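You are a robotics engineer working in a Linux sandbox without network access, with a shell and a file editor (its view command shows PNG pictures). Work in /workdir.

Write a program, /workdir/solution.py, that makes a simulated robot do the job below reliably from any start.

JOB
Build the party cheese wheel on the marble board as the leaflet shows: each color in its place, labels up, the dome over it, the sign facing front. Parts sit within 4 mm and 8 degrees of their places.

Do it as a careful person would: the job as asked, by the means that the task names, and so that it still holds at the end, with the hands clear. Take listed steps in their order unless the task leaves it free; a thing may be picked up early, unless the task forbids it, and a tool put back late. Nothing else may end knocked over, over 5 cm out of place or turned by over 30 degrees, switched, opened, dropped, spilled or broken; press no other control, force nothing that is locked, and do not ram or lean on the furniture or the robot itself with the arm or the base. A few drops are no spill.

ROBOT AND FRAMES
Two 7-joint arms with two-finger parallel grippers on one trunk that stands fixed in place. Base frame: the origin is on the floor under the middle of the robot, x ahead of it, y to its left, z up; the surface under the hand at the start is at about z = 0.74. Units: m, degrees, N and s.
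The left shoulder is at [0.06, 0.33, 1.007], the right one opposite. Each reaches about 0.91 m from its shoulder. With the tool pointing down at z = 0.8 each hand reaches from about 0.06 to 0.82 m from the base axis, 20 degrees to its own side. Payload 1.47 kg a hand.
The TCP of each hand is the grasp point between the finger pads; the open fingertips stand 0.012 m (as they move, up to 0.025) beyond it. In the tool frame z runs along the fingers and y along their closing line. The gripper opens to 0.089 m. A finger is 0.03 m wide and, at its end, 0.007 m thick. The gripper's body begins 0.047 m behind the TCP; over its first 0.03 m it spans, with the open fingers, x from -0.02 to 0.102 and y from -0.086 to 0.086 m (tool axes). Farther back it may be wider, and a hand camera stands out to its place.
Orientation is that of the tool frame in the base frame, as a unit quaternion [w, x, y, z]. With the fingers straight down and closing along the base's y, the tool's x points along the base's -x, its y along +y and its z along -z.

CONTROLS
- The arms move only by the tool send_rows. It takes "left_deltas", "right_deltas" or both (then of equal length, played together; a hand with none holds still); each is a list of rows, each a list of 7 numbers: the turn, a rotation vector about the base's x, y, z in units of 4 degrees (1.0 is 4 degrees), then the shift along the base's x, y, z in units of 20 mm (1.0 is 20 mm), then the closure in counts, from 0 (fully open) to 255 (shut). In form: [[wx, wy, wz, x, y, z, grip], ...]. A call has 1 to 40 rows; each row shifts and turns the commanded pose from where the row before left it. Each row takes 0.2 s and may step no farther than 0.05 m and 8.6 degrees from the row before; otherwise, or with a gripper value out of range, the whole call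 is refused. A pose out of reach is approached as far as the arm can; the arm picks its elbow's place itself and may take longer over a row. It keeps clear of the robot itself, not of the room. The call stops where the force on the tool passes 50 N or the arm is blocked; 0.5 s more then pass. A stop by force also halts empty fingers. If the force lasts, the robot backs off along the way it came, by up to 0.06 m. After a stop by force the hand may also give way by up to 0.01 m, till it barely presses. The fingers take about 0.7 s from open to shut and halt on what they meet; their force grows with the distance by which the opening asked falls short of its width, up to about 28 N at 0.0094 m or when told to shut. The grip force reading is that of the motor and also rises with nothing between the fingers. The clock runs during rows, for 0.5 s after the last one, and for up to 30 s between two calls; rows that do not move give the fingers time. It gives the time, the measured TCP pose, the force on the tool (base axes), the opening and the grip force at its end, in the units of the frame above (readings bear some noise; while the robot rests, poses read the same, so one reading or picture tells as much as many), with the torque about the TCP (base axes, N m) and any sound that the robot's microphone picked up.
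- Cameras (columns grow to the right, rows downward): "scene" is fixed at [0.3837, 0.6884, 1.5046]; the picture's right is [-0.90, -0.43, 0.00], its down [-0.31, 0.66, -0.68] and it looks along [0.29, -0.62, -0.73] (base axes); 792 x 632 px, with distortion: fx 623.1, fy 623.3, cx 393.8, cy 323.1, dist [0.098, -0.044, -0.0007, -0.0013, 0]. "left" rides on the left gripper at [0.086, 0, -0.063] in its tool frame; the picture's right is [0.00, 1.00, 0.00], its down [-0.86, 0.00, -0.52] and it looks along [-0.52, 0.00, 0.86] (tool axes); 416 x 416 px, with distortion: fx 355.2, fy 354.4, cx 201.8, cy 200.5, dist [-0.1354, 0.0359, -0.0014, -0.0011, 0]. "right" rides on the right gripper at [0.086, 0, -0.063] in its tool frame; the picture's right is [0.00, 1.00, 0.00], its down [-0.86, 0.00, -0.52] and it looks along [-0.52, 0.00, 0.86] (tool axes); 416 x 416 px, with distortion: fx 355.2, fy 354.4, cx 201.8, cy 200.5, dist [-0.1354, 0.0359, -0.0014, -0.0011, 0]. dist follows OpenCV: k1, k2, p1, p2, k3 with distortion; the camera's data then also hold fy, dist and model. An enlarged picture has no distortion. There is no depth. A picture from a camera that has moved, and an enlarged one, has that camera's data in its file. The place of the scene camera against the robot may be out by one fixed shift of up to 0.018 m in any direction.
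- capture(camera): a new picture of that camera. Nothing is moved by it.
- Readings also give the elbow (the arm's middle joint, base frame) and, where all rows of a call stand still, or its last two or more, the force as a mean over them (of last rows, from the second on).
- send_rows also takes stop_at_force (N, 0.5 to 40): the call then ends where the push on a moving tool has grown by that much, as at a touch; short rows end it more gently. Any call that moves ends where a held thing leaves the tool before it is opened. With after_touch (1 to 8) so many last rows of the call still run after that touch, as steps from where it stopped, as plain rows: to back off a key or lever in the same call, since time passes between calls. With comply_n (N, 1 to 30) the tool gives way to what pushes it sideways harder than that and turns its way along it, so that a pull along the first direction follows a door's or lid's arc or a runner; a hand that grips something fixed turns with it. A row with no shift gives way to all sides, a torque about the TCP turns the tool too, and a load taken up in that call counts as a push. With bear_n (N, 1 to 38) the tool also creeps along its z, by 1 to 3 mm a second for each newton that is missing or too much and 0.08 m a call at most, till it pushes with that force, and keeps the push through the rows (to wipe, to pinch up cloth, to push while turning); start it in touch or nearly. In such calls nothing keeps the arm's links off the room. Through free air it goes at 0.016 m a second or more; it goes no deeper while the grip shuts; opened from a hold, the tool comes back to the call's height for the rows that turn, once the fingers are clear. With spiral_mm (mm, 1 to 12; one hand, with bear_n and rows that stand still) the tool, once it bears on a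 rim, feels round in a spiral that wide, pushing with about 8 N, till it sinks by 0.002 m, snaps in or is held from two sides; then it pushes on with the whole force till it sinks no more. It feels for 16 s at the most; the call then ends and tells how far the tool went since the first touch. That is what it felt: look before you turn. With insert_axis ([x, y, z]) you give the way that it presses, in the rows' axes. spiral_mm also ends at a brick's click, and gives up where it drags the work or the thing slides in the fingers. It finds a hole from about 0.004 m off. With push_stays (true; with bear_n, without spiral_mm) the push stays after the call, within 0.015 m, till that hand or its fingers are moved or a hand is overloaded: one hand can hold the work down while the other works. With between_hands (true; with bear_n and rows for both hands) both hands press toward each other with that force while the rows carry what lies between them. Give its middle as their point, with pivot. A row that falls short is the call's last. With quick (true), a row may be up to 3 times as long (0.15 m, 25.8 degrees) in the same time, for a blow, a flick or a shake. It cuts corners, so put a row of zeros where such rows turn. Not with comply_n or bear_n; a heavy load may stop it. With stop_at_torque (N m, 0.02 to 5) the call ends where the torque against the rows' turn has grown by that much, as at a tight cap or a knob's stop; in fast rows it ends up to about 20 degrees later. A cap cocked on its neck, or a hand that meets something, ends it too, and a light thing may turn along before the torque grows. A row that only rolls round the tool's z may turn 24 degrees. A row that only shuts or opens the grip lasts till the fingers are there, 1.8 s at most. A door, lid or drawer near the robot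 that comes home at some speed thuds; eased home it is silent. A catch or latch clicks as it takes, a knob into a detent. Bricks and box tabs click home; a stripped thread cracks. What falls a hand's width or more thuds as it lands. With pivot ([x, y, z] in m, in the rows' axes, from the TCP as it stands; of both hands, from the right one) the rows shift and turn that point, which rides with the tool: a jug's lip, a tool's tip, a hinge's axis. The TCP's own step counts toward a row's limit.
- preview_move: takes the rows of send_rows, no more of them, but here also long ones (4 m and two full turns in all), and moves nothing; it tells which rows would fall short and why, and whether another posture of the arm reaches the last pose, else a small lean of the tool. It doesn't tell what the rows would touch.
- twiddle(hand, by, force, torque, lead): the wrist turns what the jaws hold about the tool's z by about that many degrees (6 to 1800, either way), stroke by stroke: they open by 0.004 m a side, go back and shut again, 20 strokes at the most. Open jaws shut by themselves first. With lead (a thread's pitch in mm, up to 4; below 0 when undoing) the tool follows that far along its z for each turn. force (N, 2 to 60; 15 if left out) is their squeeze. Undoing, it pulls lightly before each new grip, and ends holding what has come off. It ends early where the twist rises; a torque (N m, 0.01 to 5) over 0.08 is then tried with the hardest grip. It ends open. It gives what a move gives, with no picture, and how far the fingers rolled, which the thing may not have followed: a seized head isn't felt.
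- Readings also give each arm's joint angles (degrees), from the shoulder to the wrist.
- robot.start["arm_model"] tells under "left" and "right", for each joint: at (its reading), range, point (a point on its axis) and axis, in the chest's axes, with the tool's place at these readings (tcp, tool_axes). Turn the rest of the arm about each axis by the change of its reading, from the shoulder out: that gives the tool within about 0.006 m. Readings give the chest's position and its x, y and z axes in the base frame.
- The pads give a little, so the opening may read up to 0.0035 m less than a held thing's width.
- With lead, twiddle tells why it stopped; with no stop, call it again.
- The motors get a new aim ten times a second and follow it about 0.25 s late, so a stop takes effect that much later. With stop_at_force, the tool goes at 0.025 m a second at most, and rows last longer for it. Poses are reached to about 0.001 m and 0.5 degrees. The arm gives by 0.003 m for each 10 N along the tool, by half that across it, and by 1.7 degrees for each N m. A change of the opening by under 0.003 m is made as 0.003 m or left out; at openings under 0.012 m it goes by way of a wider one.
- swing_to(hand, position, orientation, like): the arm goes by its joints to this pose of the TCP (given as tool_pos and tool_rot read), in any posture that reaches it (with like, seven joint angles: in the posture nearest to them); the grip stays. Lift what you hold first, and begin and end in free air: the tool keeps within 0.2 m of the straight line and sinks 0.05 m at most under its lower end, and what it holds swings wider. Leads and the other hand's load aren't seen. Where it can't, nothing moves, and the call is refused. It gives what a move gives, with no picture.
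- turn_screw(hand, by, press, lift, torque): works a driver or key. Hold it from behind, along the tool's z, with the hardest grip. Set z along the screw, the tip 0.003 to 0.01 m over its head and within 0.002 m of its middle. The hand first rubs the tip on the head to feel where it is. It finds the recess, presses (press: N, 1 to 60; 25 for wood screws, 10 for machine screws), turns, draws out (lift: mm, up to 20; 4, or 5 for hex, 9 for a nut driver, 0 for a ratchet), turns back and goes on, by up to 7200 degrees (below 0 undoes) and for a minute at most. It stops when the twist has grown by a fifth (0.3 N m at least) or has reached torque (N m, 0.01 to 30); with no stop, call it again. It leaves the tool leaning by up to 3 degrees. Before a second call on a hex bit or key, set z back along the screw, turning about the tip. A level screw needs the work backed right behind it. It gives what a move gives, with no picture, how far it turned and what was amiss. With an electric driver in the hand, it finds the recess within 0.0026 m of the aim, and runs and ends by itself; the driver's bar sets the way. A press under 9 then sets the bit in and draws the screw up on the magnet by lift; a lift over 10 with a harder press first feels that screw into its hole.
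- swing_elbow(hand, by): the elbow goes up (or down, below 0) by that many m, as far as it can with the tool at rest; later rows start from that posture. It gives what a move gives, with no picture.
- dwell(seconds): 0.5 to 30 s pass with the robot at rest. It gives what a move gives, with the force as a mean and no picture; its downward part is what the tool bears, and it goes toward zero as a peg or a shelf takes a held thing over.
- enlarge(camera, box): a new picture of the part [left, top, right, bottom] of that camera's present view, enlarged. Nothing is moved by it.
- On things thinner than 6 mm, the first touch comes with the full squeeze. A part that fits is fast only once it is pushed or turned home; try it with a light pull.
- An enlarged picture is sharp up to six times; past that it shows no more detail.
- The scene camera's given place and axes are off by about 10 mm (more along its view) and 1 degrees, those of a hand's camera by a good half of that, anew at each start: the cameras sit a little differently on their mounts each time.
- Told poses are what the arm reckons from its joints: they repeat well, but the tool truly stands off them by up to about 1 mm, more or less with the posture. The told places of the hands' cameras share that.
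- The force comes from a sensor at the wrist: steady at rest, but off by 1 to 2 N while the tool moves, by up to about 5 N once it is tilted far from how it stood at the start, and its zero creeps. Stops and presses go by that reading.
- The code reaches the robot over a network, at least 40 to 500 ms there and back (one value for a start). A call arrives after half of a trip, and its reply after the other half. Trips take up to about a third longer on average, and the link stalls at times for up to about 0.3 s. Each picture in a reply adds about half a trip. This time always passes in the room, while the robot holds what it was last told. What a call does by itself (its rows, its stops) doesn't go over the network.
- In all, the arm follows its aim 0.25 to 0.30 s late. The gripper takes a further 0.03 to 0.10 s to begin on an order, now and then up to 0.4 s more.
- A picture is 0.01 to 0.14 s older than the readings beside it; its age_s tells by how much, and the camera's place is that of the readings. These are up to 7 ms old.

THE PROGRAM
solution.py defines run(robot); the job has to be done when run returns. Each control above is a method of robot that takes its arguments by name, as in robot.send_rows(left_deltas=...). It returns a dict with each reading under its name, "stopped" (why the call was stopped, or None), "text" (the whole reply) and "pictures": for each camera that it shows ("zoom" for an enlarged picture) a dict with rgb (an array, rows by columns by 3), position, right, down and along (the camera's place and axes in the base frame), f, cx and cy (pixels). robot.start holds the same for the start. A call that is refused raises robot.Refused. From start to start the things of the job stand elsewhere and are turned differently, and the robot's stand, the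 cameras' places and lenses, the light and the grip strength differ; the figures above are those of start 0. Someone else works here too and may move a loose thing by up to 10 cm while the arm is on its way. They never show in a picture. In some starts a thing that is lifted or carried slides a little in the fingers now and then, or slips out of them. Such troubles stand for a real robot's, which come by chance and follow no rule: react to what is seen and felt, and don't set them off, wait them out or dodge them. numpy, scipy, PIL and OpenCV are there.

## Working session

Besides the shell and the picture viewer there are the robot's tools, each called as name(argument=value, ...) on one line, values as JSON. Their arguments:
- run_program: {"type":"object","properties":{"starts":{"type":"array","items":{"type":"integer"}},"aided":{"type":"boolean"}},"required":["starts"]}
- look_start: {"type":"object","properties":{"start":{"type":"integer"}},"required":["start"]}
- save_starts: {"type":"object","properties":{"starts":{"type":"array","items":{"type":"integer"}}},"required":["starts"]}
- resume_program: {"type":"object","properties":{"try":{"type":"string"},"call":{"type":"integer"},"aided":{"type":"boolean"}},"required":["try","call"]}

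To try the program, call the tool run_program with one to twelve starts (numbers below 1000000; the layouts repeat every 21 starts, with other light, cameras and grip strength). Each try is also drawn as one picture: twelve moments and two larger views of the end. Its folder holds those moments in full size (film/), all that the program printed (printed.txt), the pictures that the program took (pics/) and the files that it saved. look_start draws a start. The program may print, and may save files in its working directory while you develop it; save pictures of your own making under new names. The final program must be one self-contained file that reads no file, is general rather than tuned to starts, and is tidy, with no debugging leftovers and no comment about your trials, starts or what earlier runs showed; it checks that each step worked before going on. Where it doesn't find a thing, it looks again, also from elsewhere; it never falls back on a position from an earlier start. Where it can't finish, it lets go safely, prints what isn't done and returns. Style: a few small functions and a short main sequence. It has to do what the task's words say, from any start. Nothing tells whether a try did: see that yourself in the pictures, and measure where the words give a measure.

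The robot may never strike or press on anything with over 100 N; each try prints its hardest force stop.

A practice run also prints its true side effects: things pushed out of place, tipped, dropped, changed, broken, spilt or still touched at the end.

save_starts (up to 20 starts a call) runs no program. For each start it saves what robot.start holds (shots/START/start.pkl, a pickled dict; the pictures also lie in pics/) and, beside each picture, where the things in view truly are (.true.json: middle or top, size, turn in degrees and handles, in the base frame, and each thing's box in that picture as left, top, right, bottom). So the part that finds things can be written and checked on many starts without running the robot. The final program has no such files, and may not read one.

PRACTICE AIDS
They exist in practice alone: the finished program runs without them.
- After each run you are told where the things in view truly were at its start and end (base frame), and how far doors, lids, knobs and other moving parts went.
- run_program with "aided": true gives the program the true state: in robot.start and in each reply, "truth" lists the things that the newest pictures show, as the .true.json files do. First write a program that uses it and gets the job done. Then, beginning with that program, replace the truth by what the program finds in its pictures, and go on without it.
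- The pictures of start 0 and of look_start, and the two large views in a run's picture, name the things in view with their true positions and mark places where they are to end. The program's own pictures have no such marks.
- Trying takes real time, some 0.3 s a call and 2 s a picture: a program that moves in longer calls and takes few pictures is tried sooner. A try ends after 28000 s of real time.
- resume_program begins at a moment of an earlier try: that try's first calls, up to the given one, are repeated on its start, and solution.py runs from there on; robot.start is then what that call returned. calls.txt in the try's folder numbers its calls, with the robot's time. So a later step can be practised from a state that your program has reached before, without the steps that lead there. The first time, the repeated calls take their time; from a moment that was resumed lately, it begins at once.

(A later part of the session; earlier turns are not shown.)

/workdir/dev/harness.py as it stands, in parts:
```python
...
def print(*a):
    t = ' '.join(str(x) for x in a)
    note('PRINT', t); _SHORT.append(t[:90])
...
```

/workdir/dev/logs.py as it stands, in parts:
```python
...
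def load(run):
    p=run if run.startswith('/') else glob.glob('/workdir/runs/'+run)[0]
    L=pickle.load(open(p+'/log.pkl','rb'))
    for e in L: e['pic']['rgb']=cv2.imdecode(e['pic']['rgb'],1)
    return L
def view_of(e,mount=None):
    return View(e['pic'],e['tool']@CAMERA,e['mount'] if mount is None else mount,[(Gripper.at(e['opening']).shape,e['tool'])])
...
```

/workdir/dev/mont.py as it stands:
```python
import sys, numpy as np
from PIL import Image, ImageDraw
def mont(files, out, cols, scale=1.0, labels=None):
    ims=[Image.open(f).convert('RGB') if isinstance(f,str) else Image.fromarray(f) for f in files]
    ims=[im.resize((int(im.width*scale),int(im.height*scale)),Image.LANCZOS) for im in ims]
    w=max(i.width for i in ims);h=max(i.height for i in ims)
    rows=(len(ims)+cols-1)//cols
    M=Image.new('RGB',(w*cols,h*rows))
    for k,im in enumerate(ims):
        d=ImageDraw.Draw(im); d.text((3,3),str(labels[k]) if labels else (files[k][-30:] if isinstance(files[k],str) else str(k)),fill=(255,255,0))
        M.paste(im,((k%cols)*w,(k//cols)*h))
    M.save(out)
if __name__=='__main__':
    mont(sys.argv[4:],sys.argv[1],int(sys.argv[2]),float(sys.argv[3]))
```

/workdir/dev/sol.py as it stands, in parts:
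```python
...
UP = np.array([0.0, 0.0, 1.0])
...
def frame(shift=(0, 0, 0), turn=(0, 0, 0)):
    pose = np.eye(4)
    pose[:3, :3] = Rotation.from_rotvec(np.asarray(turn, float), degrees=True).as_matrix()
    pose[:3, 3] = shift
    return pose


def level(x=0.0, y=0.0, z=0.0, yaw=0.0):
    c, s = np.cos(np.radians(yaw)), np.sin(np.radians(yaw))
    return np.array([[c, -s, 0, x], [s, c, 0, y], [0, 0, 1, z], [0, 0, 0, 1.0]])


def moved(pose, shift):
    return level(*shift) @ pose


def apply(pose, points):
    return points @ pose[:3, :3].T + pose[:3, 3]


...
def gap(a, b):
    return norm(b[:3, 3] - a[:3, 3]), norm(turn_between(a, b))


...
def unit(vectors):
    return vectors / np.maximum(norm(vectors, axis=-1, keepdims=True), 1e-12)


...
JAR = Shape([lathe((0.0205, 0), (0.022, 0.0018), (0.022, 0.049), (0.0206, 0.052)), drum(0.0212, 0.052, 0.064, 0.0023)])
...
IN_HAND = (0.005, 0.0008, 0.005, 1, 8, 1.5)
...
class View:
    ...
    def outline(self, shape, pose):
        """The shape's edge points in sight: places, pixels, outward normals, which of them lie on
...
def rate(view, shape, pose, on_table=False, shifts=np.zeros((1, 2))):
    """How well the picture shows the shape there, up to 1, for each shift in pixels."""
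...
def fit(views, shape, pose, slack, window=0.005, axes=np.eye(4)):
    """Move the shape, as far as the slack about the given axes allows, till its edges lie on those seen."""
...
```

```bash
cd /workdir; ls runs/025_start1008 runs/025_start1008/film; cat dev/t_jar.py; cat dev/build.sh; cat dev/logs.py
```

```text
runs/025_start1008:
calls.txt
film
film.png
pics
printed.txt
solution.py

runs/025_start1008/film:
00_0s.png
01_40s.png
02_66s.png
03_101s.png
04_148s.png
05_209s.png
06_260s.png
07_359s.png
08_500s.png
09_652s.png
10_723s.png
11_820s.png
from logs import *
import sol,sys
for r in sorted(sum([glob.glob('/workdir/runs/'+g) for g in sys.argv[1:]],[])):
    L=load(r)
    for i,e in enumerate(L[:-1]):
        if e['load']=='jar' and e['caller'].startswith('measure_load'):
            p=[p for n,s,p in L[i+1]['things'] if n=='jar']; 
            g=L[i+1]['grip']
            t=[t for t in e['truth'] if 'jar' in t['name']]
            if not t: continue
            t=t[0]
            N=[l for l in open(r+'/notes.txt') if f' p{i}] ' in l and ('in hand' in l or 'lowered' in l)]
            est=e['tool']@inv(e['grip']); d=apply(est,JAR.middle)-t['centre']
            print(r[14:],i,e['caller'][13:16],'prior err',(d*1000).round(1),'tilt est',round(np.degrees(np.arccos(min(1,est[2,2]))),1),'true',t['tilt'],'|',' '.join(N[0].split()[5:])[:100] if N else '', '| low '+N[1].split()[4] if len(N)>1 else '')
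#!/bin/bash
# usage: build.sh [extra files]; "final" builds without harness
cd /workdir
if [ "$1" = final ]; then cat src/[0-9]*.py | grep -v '^ *note(' > solution.py; else cat src/[0-9]*.py dev/notes.py "$@" dev/harness.py > solution.py; fi
cat src/[0-9]*.py dev/notes.py > dev/sol.py
python3 -c "import ast;ast.parse(open('solution.py').read())"
import pickle, glob, numpy as np, cv2
from sol import *
from mont import mont
def load(run):
    p=run if run.startswith('/') else glob.glob('/workdir/runs/'+run)[0]
    L=pickle.load(open(p+'/log.pkl','rb'))
    for e in L: e['pic']['rgb']=cv2.imdecode(e['pic']['rgb'],1)
    return L
def view_of(e,mount=None):
    return View(e['pic'],e['tool']@CAMERA,e['mount'] if mount is None else mount,[(Gripper.at(e['opening']).shape,e['tool'])])
def draw(e,view,items,scale=1):
    im=cv2.resize(e['pic']['rgb'],None,fx=scale,fy=scale,interpolation=cv2.INTER_CUBIC).copy()
    for shape,pose,col in items:
        _,px,_,_,_=view.outline(shape,pose)
        for p in px: cv2.circle(im,(int((p[0]+.5)*scale*8),int((p[1]+.5)*scale*8)),6,col,-1,cv2.LINE_AA,3)
    return im
def true_pose(t):
    n=t['name']; c=t['centre']
    if 'cheese piece' in n: return WEDGE,level(c[0],c[1],c[2]-0.022,t['yaw']-90)
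    if 'jar' in n: return JAR,level(c[0],c[1],c[2]-0.032,t['yaw']-90)
    if 'dome' in n: return DOME,level(c[0],c[1],c[2]-0.0545,t['yaw'])
    if 'post' in n: return POST,level(c[0],c[1],c[2]-0.058,t['yaw']+90)
    if 'sign' in n: return SIGN,level(c[0],c[1],c[2]-0.029,t['yaw']+90)
    if 'board' in n: return BOARD,level(c[0]-0.018,c[1],TABLE,t['yaw']+90)
```

View /workdir/runs/025_start1008/film.png

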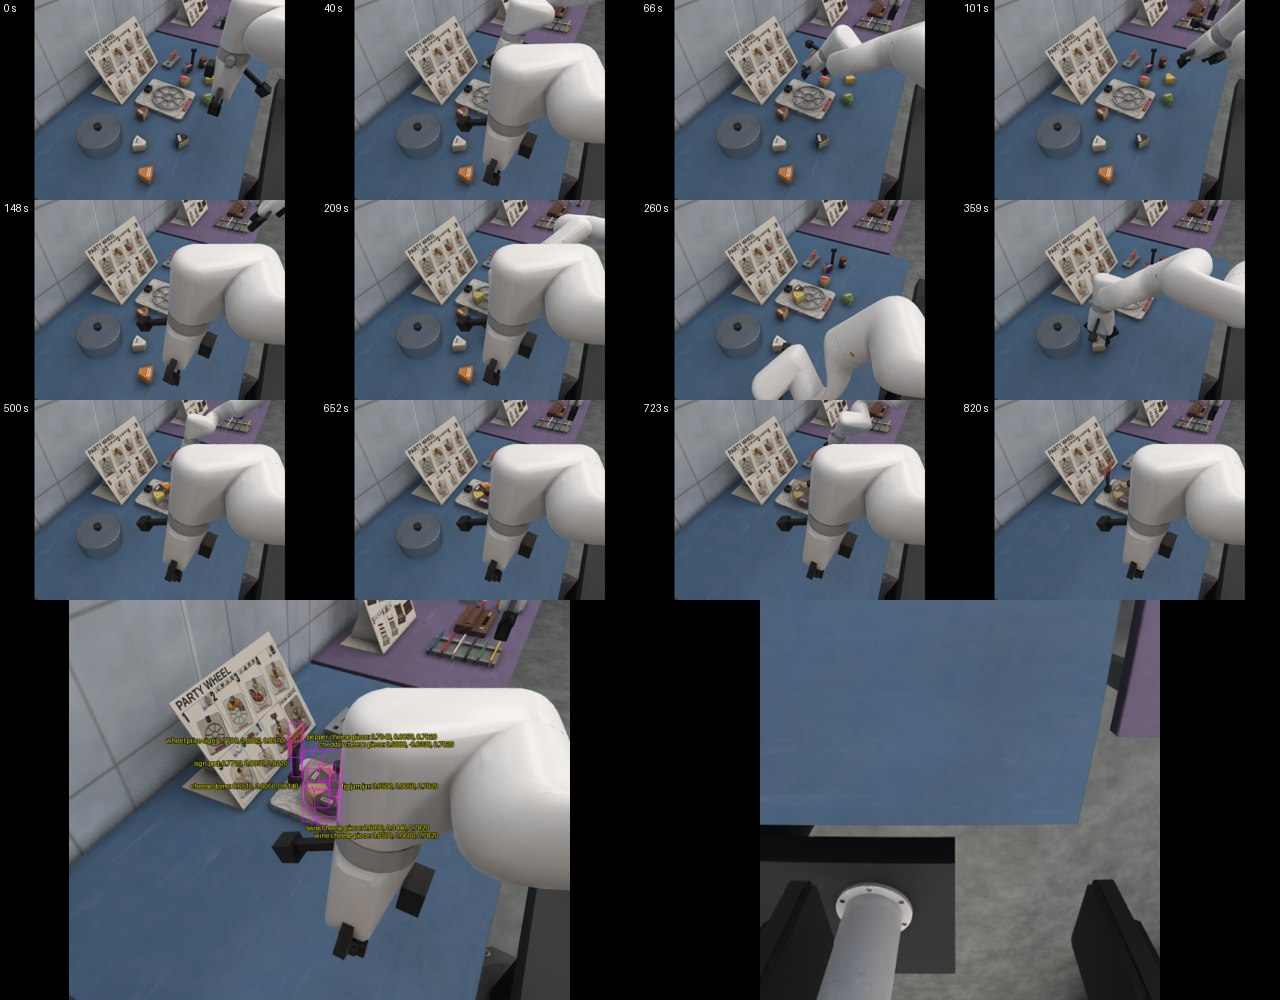

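```bash
cd /workdir/dev; python3 t_jar.py '016*' '017*' '022*' '023*' '024*' 2>&1 | cut -c1-220
```

```text
016_start1 86 pic prior err [1.1 0.6 0.9] tilt est 0.5 true 0 | 0.7264 0.8701 0.8432 [-0.6965, -0.1144, -0.2671] [-0.2147, -0.1264, 0.2212] 
016_start1 87 put prior err [ 0.9 -0.5  5. ] tilt est 0.2 true 2 | 0.5292 0.884 0.82 [-2.8784, -0.1947, 3.8562] [-0.1663, -0.836, 0.952] | low 1.145
016_start8 78 pic prior err [-0.8  0.2  0.7] tilt est 0.4 true 0 | 0.8007 0.8947 0.8331 [-0.3871, -0.0941, 0.5032] [0.0203, 0.114, 0.1132] 
016_start8 79 put prior err [-0.8 -0.7  0.3] tilt est 0.2 true 0 | 0.7382 0.8205 0.8152 [0.9933, 0.0386, -0.3517] [0.0588, -0.1793, 0.4539] | low 1.283
017_start10 85 pic prior err [-0.8 -0.1  1.3] tilt est 0.2 true 0 | 0.7961 0.8391 0.8391 [-0.068, 0.3802, 0.1258] [-0.1677, 0.1959, 0.0217] 
017_start10 86 put prior err [-0.4 -0.   1.2] tilt est 0.2 true 0 | 0.8052 0.8357 0.8357 [0.2625, 0.0562, 0.0158] [-0.076, 0.2366, 0.056] | low 0.6657
017_start11 82 pic prior err [-0.8  0.1  0.3] tilt est 0.2 true 0 | 0.8087 0.9149 0.8344 [0.6399, 0.4374, 0.2795] [-0.2646, 0.4452, -0.0242] 
017_start11 83 put prior err [-0.2 -0.6  1.1] tilt est 0.2 true 0 | 0.7444 0.8121 0.7869 [0.3006, -0.0601, -0.2127] [0.2146, 0.0554, -0.6111] | low 1.089
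017_start12 76 pic prior err [-0.7 -0.8  1.7] tilt est 0.2 true 0 | 0.7069 0.8554 0.8554 [-4.203, 0.4859, 0.2236] [-0.4493, -3.5006, 0.3255] 
017_start12 77 put prior err [-1.6  1.7  0. ] tilt est 0.0 true 3 | 0.7539 0.8412 0.8412 [4.1199, 0.2268, 0.3488] [0.1173, 3.8402, -0.808] | low 0.738
017_start13 83 pic prior err [-0.1 -0.   1. ] tilt est 0.2 true 0 | 0.7482 0.848 0.8387 [0.1544, 0.3829, -0.0195] [-0.111, 0.2168, 0.1319] 
017_start13 84 put prior err [ 0.3 -0.3  0.9] tilt est 0.3 true 1 | 0.8745 0.884 0.8745 [-0.0, -0.0, -0.0] [0.0, -0.0, -0.0] | low 0.802
017_start14 93 pic prior err [0.8 0.4 0.9] tilt est 0.5 true 0 | 0.731 0.8819 0.8219 [-0.6454, 0.4185, 0.386] [0.0343, -0.2098, -0.2363] 
017_start14 94 put prior err [-0.5  0.7  0.4] tilt est 0.0 true 1 | 0.8477 0.8477 0.8477 [0.0, 0.0, -0.0] [-0.0, 0.0, 0.0] | low 0.3102
017_start15 83 pic prior err [-0.3 -1.1  0.8] tilt est 0.2 true 0 | 0.8678 0.9134 0.8678 [0.0, -0.0, 0.0] [0.0, 0.0, -0.0] 
017_start15 84 put prior err [ 0.7 -1.4  0.5] tilt est 0.1 true 0 | 0.7447 0.8232 0.8007 [0.402, 0.4538, 0.1941] [-0.3614, 0.506, 0.1837] | low 0.8212
017_start16 87 pic prior err [-0.3 -0.1  0.2] tilt est 0.2 true 0 | 0.8755 0.972 0.9023 [-0.1818, 0.0575, -0.1354] [0.085, -0.5604, 0.2137] 
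017_start16 88 put prior err [-0.4  0.5  0.3] tilt est 0.1 true 0 | 0.6056 0.8803 0.8438 [-6.9997, -0.5413, -2.8653] [0.2961, -7.0953, 0.6412] | low 9.632
017_start16 89 put prior err [-1.4  3.  -1. ] tilt est 0.1 true 8 | 0.8928 0.8928 0.8928 [0.0, 0.0, 0.0] [0.0, -0.0, 0.0] | low 9.584
017_start16 90 put prior err [-2.1  3.1 -1. ] tilt est 0.1 true 8 | 0.8751 0.8751 0.8751 [-0.0, -0.0, 0.0] [-0.0, 0.0, 0.0] | low 9.693
017_start16 91 put prior err [-1.4  3.  -1.8] tilt est 0.2 true 8 | 0.8709 0.8965 0.8709 [0.0, -0.0, -0.0] [-0.0, -0.0, 0.0] | low 9.86
017_start16 92 put prior err [-1.9  3.  -1.7] tilt est 0.2 true 7 | 0.8828 0.9033 0.8828 [0.0, -0.0, -0.0] [0.0, 0.0, -0.0] | low 9.821
017_start16 93 put prior err [-1.5  3.4 -1. ] tilt est 0.3 true 7 | 0.8906 0.8953 0.8906 [-0.0, 0.0, -0.0] [0.0, 0.0, -0.0] | low 9.484
017_start16 101 pic prior err [-0.4 -0.   0.7] tilt est 0.2 true 0 | 0.8649 0.9741 0.8649 [-0.0, 0.0, -0.0] [0.0, 0.0, 0.0] 
017_start16 102 put prior err [ 0.6 -0.3  0.7] tilt est 0.1 true 0 | 0.7596 0.8733 0.7596 [0.0, -0.0, 0.0] [0.0, -0.0, -0.0] | low 0.9996
017_start17 77 pic prior err [ 0.5 -0.2  0.7] tilt est 0.4 true 0 | 0.8048 0.8606 0.8606 [-0.0913, 0.3703, -0.2276] [0.0152, -0.1738, -0.2285] 
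017_start17 78 put prior err [-0.1  0.1  0.7] tilt est 0.0 true 0 | 0.7486 0.8107 0.8107 [0.4633, -0.0097, -0.1717] [-0.217, 0.1883, 0.9331] | low 1.181
017_start18 78 pic prior err [-0.7 -0.1  1.3] tilt est 0.3 true 0 | 0.7844 0.9009 0.8845 [0.4156, 0.4619, 0.8643] [-0.1928, 0.4804, -0.1616] 
017_start18 79 put prior err [-0.1 -0.9  0.8] tilt est 0.2 true 0 | 0.8721 0.8721 0.8721 [0.0, 0.0, 0.0] [-0.0, 0.0, 0.0] | low 0.2476
017_start19 86 pic prior err [-1.3  0.4  1.2] tilt est 0.2 true 0 | 0.6443 0.8613 0.7878 [0.804, 0.428, 0.5041] [-0.2854, 0.2415, 0.1193] 
017_start19 87 put prior err [ 0.5 -0.4  1.1] tilt est 0.1 true 0 | 0.8008 0.8724 0.8724 [0.3446, -0.1463, -0.2339] [0.2538, 0.0935, -0.5659] | low 1.21
017_start20 82 pic prior err [-0.1  0.3 -0.3] tilt est 0.2 true 0 | 0.8699 0.9552 0.8699 [-0.0, -0.0, 0.0] [0.0, -0.0, -0.0] 
017_start20 83 put prior err [-0.1  0.4  0.5] tilt est 0.1 true 1 | 0.7237 0.9277 0.9236 [-10.1494, -0.4217, -4.0439] [0.4643, -9.67, 0.8508] | low 8.512
017_start20 84 put prior err [-4.6 -0.2 -2.5] tilt est 0.2 true 6 | 0.815 0.9272 0.9272 [-4.0269, -0.1496, -5.5648] [0.0131, -7.1165, 0.1215] | low 37.31
017_start20 85 put prior err [-7.2 -0.3 -2.7] tilt est 0.2 true 13 | 0.8861 0.9076 0.8861 [0.0, 0.0, -0.0] [-0.0, -0.0, -0.0] | low 36.36
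017_start20 86 put prior err [-7.2  0.5 -1.9] tilt est 0.2 true 13 | 0.879 0.879 0.879 [-0.0, -0.0, -0.0] [-0.0, 0.0, 0.0] | low 36.76
017_start20 87 put prior err [-7.1 -0.1 -2.7] tilt est 0.1 true 13 | 0.8602 0.8803 0.8602 [-0.0, -0.0, -0.0] [-0.0, 0.0, -0.0] | low 36.53
017_start20 88 put prior err [-7.5  0.3 -2.7] tilt est 0.1 true 14 | 0.8637 0.8661 0.8637 [-0.0, -0.0, -0.0] [-0.0, 0.0, -0.0] | low 36.31
017_start20 97 pic prior err [ 0.1  0.5 -0.2] tilt est 0.3 true 0 | 0.5379 0.9598 0.923 [-1.6424, 0.4197, -2.009] [0.056, -1.6275, -0.5811] 
017_start20 98 put prior err [-2.   0.2  1.1] tilt est 0.4 true 2 | 0.6942 0.8751 0.8751 [-7.05, -0.1767, -3.3834] [0.1426, -7.5306, 0.4244] | low 9.737
017_start20 99 put prior err [-5.   0.9 -1.3] tilt est 0.2 true 9 | 0.9065 0.9253 0.9065 [-0.0, -0.0, -0.0] [0.0, 0.0, 0.0] | low 10.09
017_start20 100 put prior err [-4.   0.6 -0.8] tilt est 0.3 true 8 | 0.9043 0.9174 0.9043 [-0.0, 0.0, -0.0] [0.0, 0.0, 0.0] | low 9.564
017_start20 101 put prior err [-4.4  1.4 -1.2] tilt est 0.1 true 8 | 0.8931 0.9312 0.8931 [0.0, 0.0, 0.0] [-0.0, -0.0, 0.0] | low 10.05
017_start20 102 put prior err [-3.9  0.5 -1. ] tilt est 0.2 true 7 | 0.869 0.9214 0.9214 [1.6749, -0.3225, 1.9163] [0.1059, 2.8876, 0.1581] | low 9.302
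017_start20 103 put prior err [-3.1  0.9 -1.1] tilt est 0.2 true 4 | 0.8702 0.9194 0.9021 [0.1374, -0.0438, 0.3928] [0.0708, 0.3396, 0.0873] | low 9.433
017_start20 112 pic prior err [-0.6  0.3 -0.4] tilt est 0.0 true 0 | 0.8749 0.9643 0.8749 [-0.0, 0.0, 0.0] [-0.0, -0.0, 0.0] 
017_start20 113 put prior err [-1.1  0.7  0.6] tilt est 0.3 true 0 | 0.6797 0.8721 0.833 [1.0986, 0.3266, 0.1734] [0.04, 0.744, -0.2141] | low 0.7437
017_start9 81 pic prior err [-0.5  0.2  1.3] tilt est 0.3 true 0 | 0.7194 0.7829 0.7575 [-0.2168, 0.5286, 0.4703] [-0.241, 0.0552, -0.7466] 
017_start9 82 put prior err [-0.8 -0.1  0.2] tilt est 0.1 true 0 | 0.7656 0.8464 0.7656 [-0.0, 0.0, 0.0] [0.0, 0.0, -0.0] | low 0.8353
022_start0 110 pic prior err [-0.4 -0.5  1.4] tilt est 0.1 true 0 | 0.7838 0.8632 0.8632 [0.5764, 0.2992, 0.2598] [0.0462, 0.2636, -0.2973] 
022_start0 111 put prior err [ 0.5 -0.6  0.1] tilt est 0.3 true 0 | 0.8871 0.8871 0.8871 [0.0, 0.0, -0.0] [-0.0, -0.0, 0.0] | low 0.5791
022_start10 146 pic prior err [-0.5  0.8  1.2] tilt est 0.2 true 0 | 0.7364 0.8602 0.8188 [-0.0442, 0.0523, 1.0026] [0.0828, 0.172, 0.1114] 
022_start10 147 put prior err [-1.   0.1  0.7] tilt est 0.2 true 0 | 0.8004 0.8433 0.8433 [0.2054, -0.1972, -0.2186] [0.0813, -0.0576, 1.0144] | low 0.8812
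022_start13 50 pic prior err [ 0.2 -0.8  0. ] tilt est 0.1 true 0 | 0.4541 0.7384 0.7384 [0.494, 0.1709, -1.9598] [0.1357, 0.1756, -0.3015] 
022_start13 51 put prior err [-0.2 -0.2  1.7] tilt est 0.0 true 0 | 0.7713 0.7713 0.7713 [-0.0, 0.0, -0.0] [0.0, -0.0, -0.0] | low 2.255
022_start18 106 pic prior err [-0.4  0.1  0.5] tilt est 0.4 true 0 | 0.7792 0.8467 0.8272 [-0.279, -0.37, 0.2561] [0.4415, 0.2101, 0.9328] 
022_start18 107 put prior err [153.1 145.7  85.1] tilt est 0.1 true 90 | 0.1433 0.5558 0.5558 [9.3249, -0.7768, 11.8523] [0.3924, 11.3222, -0.0467] 
022_start18 121 pic prior err [ 0.4 -0.4  1. ] tilt est 90.0 true 90 | 0.6579 0.8627 0.8627 [2.5725, -0.1436, 7.8598] [0.1989, 6.8527, 0.2597] 
022_start18 122 put prior err [-2.7 -2.7 -1.8] tilt est 0.2 true 7 | 0.8868 0.9166 0.91 [0.2618, -0.1493, -0.2112] [-0.4745, 0.1197, 0.3962] | low -0.3808
022_start18 130 pic prior err [ 0.2 -0.1  0.1] tilt est 0.4 true 0 | 0.7054 0.8477 0.8477 [-0.5801, 0.5718, -0.1429] [-0.3494, 0.0286, -0.0392] 
022_start18 131 put prior err [-0.7 -0.1  0.5] tilt est 0.3 true 0 | 0.7238 0.7353 0.7238 [-0.0, -0.0, -0.0] [0.0, 0.0, 0.0] | low 0.4172
022_start3 116 pic prior err [-2.2 -0.2 -0.1] tilt est 0.1 true 0 | 0.9094 0.9624 0.9624 [0.3115, 0.4852, -0.4023] [0.08, -0.9047, -0.2844] 
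022_start3 117 put prior err [ 0.3 -1.7  0.6] tilt est 0.2 true 1 | 0.8364 0.8364 0.8364 [-0.0, 0.0, -0.0] [0.0, -0.0, -0.0] | low 0.5846
022_start7 137 pic prior err [-1.2 -0.6  0.4] tilt est 0.1 true 0 | 0.8412 0.8412 0.8412 [0.0, 0.0, 0.0] [-0.0, -0.0, 0.0] 
022_start7 138 put prior err [ -21.7 -193.    85.1] tilt est 0.2 true 90 | 0.05619 0.4391 0.4352 [5.6287, -0.4116, 7.5348] [-0.3821, 7.4044, -0.1799] 
022_start7 162 pic prior err [-1.6  0.8 -0.6] tilt est 90.0 true 90 | 0.7215 0.8001 0.8001 [0.2055, -1.1815, -0.0299] [0.5264, 0.3888, 1.3624] 
022_start7 163 put prior err [0.3 1.3 1. ] tilt est 0.2 true 1 | 0.84 0.899 0.8857 [-0.0828, 1.5003, 0.0924] [-0.55, -0.1212, -1.6438] | low 0.7631
022_start7 171 pic prior err [-0.6 -1.1  1.1] tilt est 0.3 true 0 | 0.8274 0.9067 0.9067 [-3.4194, -0.6713, -0.5166] [0.7429, -3.7234, 0.1406] 
022_start7 172 put prior err [-2.2  1.4  3.2] tilt est 0.1 true 3 | 0.4792 0.7116 0.7116 [2.8516, 1.0308, 3.8946] [-1.0035, 2.9813, 0.2036] | low 0.8811
023_start0 110 pic prior err [-1.  -0.4  1.5] tilt est 0.1 true 0 | 0.6465 0.8564 0.8564 [0.3639, 0.2971, 1.0549] [0.0866, 0.244, 0.0172] 
023_start0 111 put prior err [-0.6 -0.4  0.9] tilt est 0.1 true 0 | 0.8244 0.8426 0.8426 [0.1799, 0.1352, -0.0666] [-0.2223, 0.1318, 0.277] | low 0.9354
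023_start13 129 pic prior err [0.2 0.5 0.6] tilt est 0.1 true 0 | 0.7057 0.8286 0.804 [-0.6674, 0.4317, 0.1705] [-0.234, 0.2456, 0.2162] 
023_start13 130 put prior err [-0.6 -0.3  0.8] tilt est 0.3 true 1 | 0.8227 0.8849 0.8849 [0.4408, -0.0862, -0.187] [0.0816, 0.1303, -0.1826] | low 1.093
023_start16 107 pic prior err [-0.3 -0.3  1.1] tilt est 0.5 true 0 | 0.8776 0.9088 0.9088 [-0.3869, -0.602, -0.3155] [0.4963, -1.0461, 0.8584] 
023_start16 118 pic prior err [ 0.2 -0.8  0.9] tilt est 0.2 true 180 | 0.6652 0.7224 0.7107 [-0.5353, -0.2046, -2.0684] [0.5424, -3.0851, 0.2451] 
023_start16 119 put prior err [0.  1.3 2.8] tilt est 0.2 true 177 | 0.6674 0.6827 0.6827 [0.2939, 0.0273, -0.2321] [0.1131, -0.0302, -0.0304] | low 3.557
023_start3 156 pic prior err [-0.8 -0.  -1. ] tilt est 0.3 true 0 | 0.9078 0.9597 0.9592 [0.0716, 0.3824, -1.3724] [0.0983, -0.9777, -0.2357] 
023_start3 157 put prior err [-0.5 -1.6  1.1] tilt est 0.1 true 1 | 0.8113 0.878 0.878 [-0.2397, -0.1576, 0.6365] [0.4529, 0.4449, -0.5654] | low 0.1477
023_start8 98 pic prior err [-0.4  0.6  1. ] tilt est 0.1 true 0 | 0.8259 0.8259 0.8259 [0.0, -0.0, 0.0] [-0.0, 0.0, 0.0] 
023_start8 99 put prior err [-0.7  0.7  1. ] tilt est 0.2 true 0 | 0.7925 0.7925 0.7925 [-0.0, 0.0, 0.0] [-0.0, -0.0, 0.0] | low 1.124
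024_start22 115 pic prior err [ 0.3 -0.5  0.6] tilt est 0.4 true 0 | 0.7442 0.8594 0.8594 [-0.3862, 0.1534, -0.0044] [0.1808, -0.0816, 0.0874] 
024_start22 128 pic prior err [-0.1 -0.1  1.2] tilt est 0.2 true 0 | 0.7761 0.8089 0.801 [-0.1327, 0.2974, 0.5053] [0.1228, 0.5056, -0.3106] 
024_start22 129 put prior err [-0.4 -0.3  0.4] tilt est 0.1 true 0 | 0.8579 0.8579 0.8579 [-0.0, 0.0, 0.0] [0.0, 0.0, -0.0] | low 0.8742
024_start23 134 pic prior err [0.4 0.4 1.7] tilt est 0.3 true 0 | 0.8116 0.9061 0.9061 [-1.2016, -0.1361, -0.0804] [0.3467, -0.1417, 0.0663] 
024_start23 135 put prior err [-0.2  0.1  1.3] tilt est 0.1 true 1 | 0.5709 0.7103 0.7015 [-0.2998, 0.3762, 0.1687] [-0.407, 0.0408, 0.1526] | low 0.473
024_start25 129 pic prior err [0.9 0.1 1.4] tilt est 0.1 true 0 | 0.7453 0.8183 0.7972 [-0.126, -0.0102, 1.0238] [0.0481, 0.2856, 0.0568] 
024_start25 148 pic prior err [-0.8 -0.7  0.4] tilt est 89.9 true 90 | 0.8556 0.8556 0.8556 [-0.0, 0.0, -0.0] [-0.0, 0.0, 0.0] 
024_start25 149 put prior err [ 0.9 -2.  -0.2] tilt est 0.1 true 1 | 0.6443 0.8932 0.8932 [1.4243, -0.1668, 1.657] [0.1316, 1.6505, 0.5268] | low 0.2652
024_start25 169 pic prior err [ 0.3 -0.5  1.5] tilt est 0.3 true 0 | 0.7647 0.8535 0.8271 [-0.3536, 0.2919, 0.5767] [-0.0398, 0.1365, 0.0681] 
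024_start25 170 put prior err [-0.3  1.  -0.1] tilt est 0.0 true 0 | 0.8314 0.8634 0.8314 [0.0, 0.0, 0.0] [0.0, 0.0, -0.0] | low 0.6729
024_start27 113 pic prior err [ 0.  -0.4  1.2] tilt est 0.3 true 0 | 0.6743 0.8251 0.7835 [-0.6159, 0.4484, 0.0932] [-0.1741, 0.0291, -0.3696] 
024_start27 126 pic prior err [-0.9 -0.6  0.9] tilt est 89.8 true 90 | 0.7844 0.8385 0.8385 [0.0122, 1.4895, -0.1763] [-0.8027, -0.1563, -1.6782] 
024_start27 127 put prior err [ 0.  -0.6  0.9] tilt est 0.1 true 1 | 0.8426 0.8848 0.8848 [-0.4148, 0.5942, 0.3746] [-0.1337, -0.2678, -0.5546] | low 0.2846
024_start27 135 pic prior err [ 0.4 -0.3  1.7] tilt est 0.2 true 0 | 0.7322 0.8064 0.7716 [0.4632, -0.1757, 0.4801] [0.2812, 0.4726, -0.1384] 
024_start27 136 put prior err [-0.4 -0.4  0.8] tilt est 0.1 true 0 | 0.7616 0.8075 0.8075 [0.5602, 0.0751, -0.4618] [-0.1366, 0.0442, 0.0003] | low 1.479
024_start28 126 pic prior err [-0.3 -0.4  0.2] tilt est 0.1 true 0 | 0.7849 0.8361 0.7849 [0.0, 0.0, 0.0] [-0.0, -0.0, 0.0] 
024_start28 127 put prior err [-0.1 -0.5  1.1] tilt est 0.1 true 0 | 0.7656 0.8035 0.8035 [-0.0426, 0.5774, 0.1162] [-0.3626, 0.2301, 0.0986] | low 0.7962
024_start30 98 pic prior err [ 0.1 -0.1 -0. ] tilt est 0.5 true 0 | 0.7757 0.8122 0.7757 [0.0, -0.0, -0.0] [0.0, 0.0, -0.0] 
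024_start30 99 put prior err [-0.1  0.8  1.2] tilt est 0.2 true 1 | 0.7554 0.774 0.7554 [0.0, -0.0, 0.0] [0.0, 0.0, 0.0] | low 0.6886
024_start31 123 pic prior err [-0.8  0.6  0.8] tilt est 0.1 true 0 | 0.754 0.8761 0.8761 [-4.4667, -0.7848, 0.1602] [0.8153, -4.4846, -0.1263] 
024_start31 124 put prior err [-0.2  2.6 -0.6] tilt est 0.2 true 5 | 0.7153 0.7975 0.7153 [0.0, 0.0, -0.0] [-0.0, -0.0, 0.0] | low 10.56
024_start31 125 put prior err [-0.8  2.9 -1. ] tilt est 0.2 true 5 | 0.6834 0.7125 0.6834 [0.0, 0.0, -0.0] [0.0, 0.0, 0.0] | low 10.16
024_start31 126 put prior err [-0.9  2.2 -1.1] tilt est 0.2 true 5 | 0.7105 0.7221 0.7105 [-0.0, 0.0, -0.0] [0.0, 0.0, 0.0] | low 10.17
024_start31 127 put prior err [-0.1  2.1 -0.9] tilt est 0.2 true 4 | 0.6633 0.7402 0.7402 [1.3266, -0.4121, 0.0333] [0.5415, 1.3839, 0.5247] | low 11.21
024_start31 128 put prior err [-0.3  1.9  0.2] tilt est 0.1 true 3 | 0.7569 0.8518 0.8518 [3.8689, 1.575, 0.0347] [-1.7728, 3.3841, 0.6045] | low 0.877
024_start32 116 pic prior err [ 0.3 -0.4  1.4] tilt est 0.2 true 0 | 0.8111 0.8183 0.8111 [0.0, 0.0, 0.0] [0.0, 0.0, -0.0] 
024_start32 134 pic prior err [ 0.5 -1.2  1.6] tilt est 0.3 true 0 | 0.8429 0.8429 0.8429 [0.0, 0.0, 0.0] [-0.0, 0.0, 0.0] 
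024_start32 135 put prior err [ 0.6 -1.3  6.9] tilt est 0.3 true 1 | 0.4653 0.7886 0.7886 [-0.8628, 0.2719, 5.7517] [0.0146, -0.5819, 0.134] | low 0.9538
024_start33 125 pic prior err [ 0.9 -0.3  1.6] tilt est 0.6 true 0 | 0.7432 0.7984 0.7984 [-0.569, 0.1234, 0.0306] [0.1189, -0.3854, 0.2422] 
024_start33 126 put prior err [ 0.2 -0.   0.9] tilt est 0.1 true 0 | 0.7595 0.7748 0.7748 [0.2913, 0.0651, -0.0958] [0.0779, 0.1378, -0.6439] | low 0.9903
024_start35 156 pic prior err [-0.  -0.3  0.9] tilt est 0.3 true 0 | 0.7978 0.856 0.8332 [-0.2925, 0.0427, 0.0458] [-0.0986, 0.0222, 0.393] 
024_start35 169 pic prior err [-1.3 -0.8  1. ] tilt est 90.1 true 90 | 0.6982 0.7855 0.7855 [0.3938, 1.7724, 0.1849] [-0.4953, -0.3128, -2.283] 
024_start35 170 put prior err [ 0.  -1.  -0.1] tilt est 0.1 true 1 | 0.797 0.8847 0.8847 [0.1135, -1.5197, -0.4894] [0.8078, -0.2074, 1.323] | low 1.605
024_start35 178 pic prior err [0.6 0.2 0.9] tilt est 0.6 true 0 | 0.7674 0.8733 0.8733 [-0.8452, -0.1508, 0.1972] [0.2072, -0.1886, 0.5721] 
024_start35 179 put prior err [-0.2 -0.3  0.9] tilt est 0.2 true 1 | 0.8426 0.8426 0.8426 [-0.0, -0.0, -0.0] [0.0, -0.0, -0.0] | low 0.9952
024_start36 110 pic prior err [-0.4 -0.2  1.6] tilt est 0.1 true 0 | 0.837 0.837 0.837 [-0.0, -0.0, 0.0] [0.0, 0.0, 0.0] 
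024_start36 111 put prior err [-0.2  0.2  1.1] tilt est 0.1 true 0 | 0.7612 0.7612 0.7612 [-0.0, 0.0, 0.0] [-0.0, 0.0, 0.0] | low 1.37
024_start38 163 pic prior err [-0.1 -0.6  0.4] tilt est 0.4 true 0 | 0.7331 0.8734 0.8734 [-3.7443, 0.1177, -0.5702] [0.0935, -3.2761, 0.3229] 
024_start38 164 put prior err [-1.1 -0.3  1.2] tilt est 0.3 true 2 | 0.5445 0.8821 0.8821 [2.1128, -0.1311, 1.5839] [0.1406, 2.2394, 0.0412] | low 0.8651
```

```bash
cd /workdir/dev; cat > t_jar2.py <<'EOF'
from logs import *
import sol,sys
def measure(view, shape, tool, grip, angles, slack):
    expected, pads = tool @ inv(grip), tool @ level(z=0.015)
    slides = [moved(pads @ frame(turn=(0, angle, 0)) @ inv(pads) @ expected, -drop * UP) for angle in angles for drop in (0, 0.005, 0.01)]
    fits = [fit([view], shape, pose, slack, 0.003, tool) for pose in slides]
    choices = [expected, *fits]
    sizes = np.array([len(view.outline(shape, pose)[0]) + 1 for pose in choices])
    scores = np.array([rate(view, shape, pose)[0] for pose in choices]) * np.minimum(sizes / sizes[0], 1)
    doubts = np.array([0] + [0.01 + 10 * distance + 0.003 * angle for distance, angle in (gap(expected, pose) for pose in fits)])
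    best = np.argmax(scores - doubts)
    return choices[best], scores[best]
V={'cur':(range(-24,25,8),IN_HAND),'a0s8':((0,),IN_HAND),'a0s1':((0,),(0.005,0.0008,0.005,1,1,1.5)),'a0s.3':((0,),(0.005,0.0008,0.005,.3,.3,1.5)),'a0s.1':((0,),(0.005,0.0008,0.005,.1,.1,.1))}
R={k:[] for k in V}
for r in sorted(sum([glob.glob('/workdir/runs/'+g) for g in sys.argv[1:]],[])):
    try: L=load(r)
    except Exception: continue
    g0=None;n=0
    for i,e in enumerate(L[:-1]):
        if e['load']=='jar' and e['caller'].startswith('measure_load'):
            t=[t for t in e['truth'] if 'jar' in t['name']]
            if not t: continue
            t=t[0]
            if e['caller'][13:16]=='pic':
                g0=e['grip']; n=0; up=(e['tool']@inv(g0))[2,2]>0.95
            n+=1
            if not up or n>2 or t['tilt']>60: continue
            view=view_of(e); view.screens+= [(globals()[s] if isinstance(s,str) else s,p) for nm,s,p in e['things'] if nm!='jar']
            est=e['tool']@inv(g0)
            ang=np.degrees(np.arccos(unit(view.eye-apply(est,JAR.middle))@est[:3,2]))
            out=[]
            for k,(a,s) in V.items():
                p,sc=measure(view,JAR,e['tool'],g0,a,s)
                d=(apply(p,JAR.middle)-t['centre'])*1000; tl=np.degrees(np.arccos(min(1,p[2,2])))
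                R[k].append((norm(d[:2]),d[2],abs(tl-t['tilt']),sc)); out.append(f'{k} {norm(d[:2]):.1f} {d[2]:.1f} t{tl:.1f} s{sc:.2f}')
            print(r[14:],i,n,f'view {ang:.0f} true {t["tilt"]}',' | '.join(out),flush=True)
for k,v in R.items():
    v=np.array(v); print(k,'lat mean %.2f max %.2f  z sd %.2f max %.2f tilt mean %.2f max %.2f score min %.2f'%(v[:,0].mean(),v[:,0].max(),v[:,1].std(),abs(v[:,1]).max(),v[:,2].mean(),v[:,2].max(),v[:,3].min()))
EOF
python3 t_jar2.py '015*' '016*' '017*' '022*' '023*' '024*' 2>&1 | cut -c1-200 | tail -130
```

```text
Traceback (most recent call last):
  File "/workdir/dev/t_jar2.py", line 27, in <module>
    if not up or n>2 or t['tilt']>60: continue
           ^^
NameError: name 'up' is not defined. Did you mean: 'np'?
```

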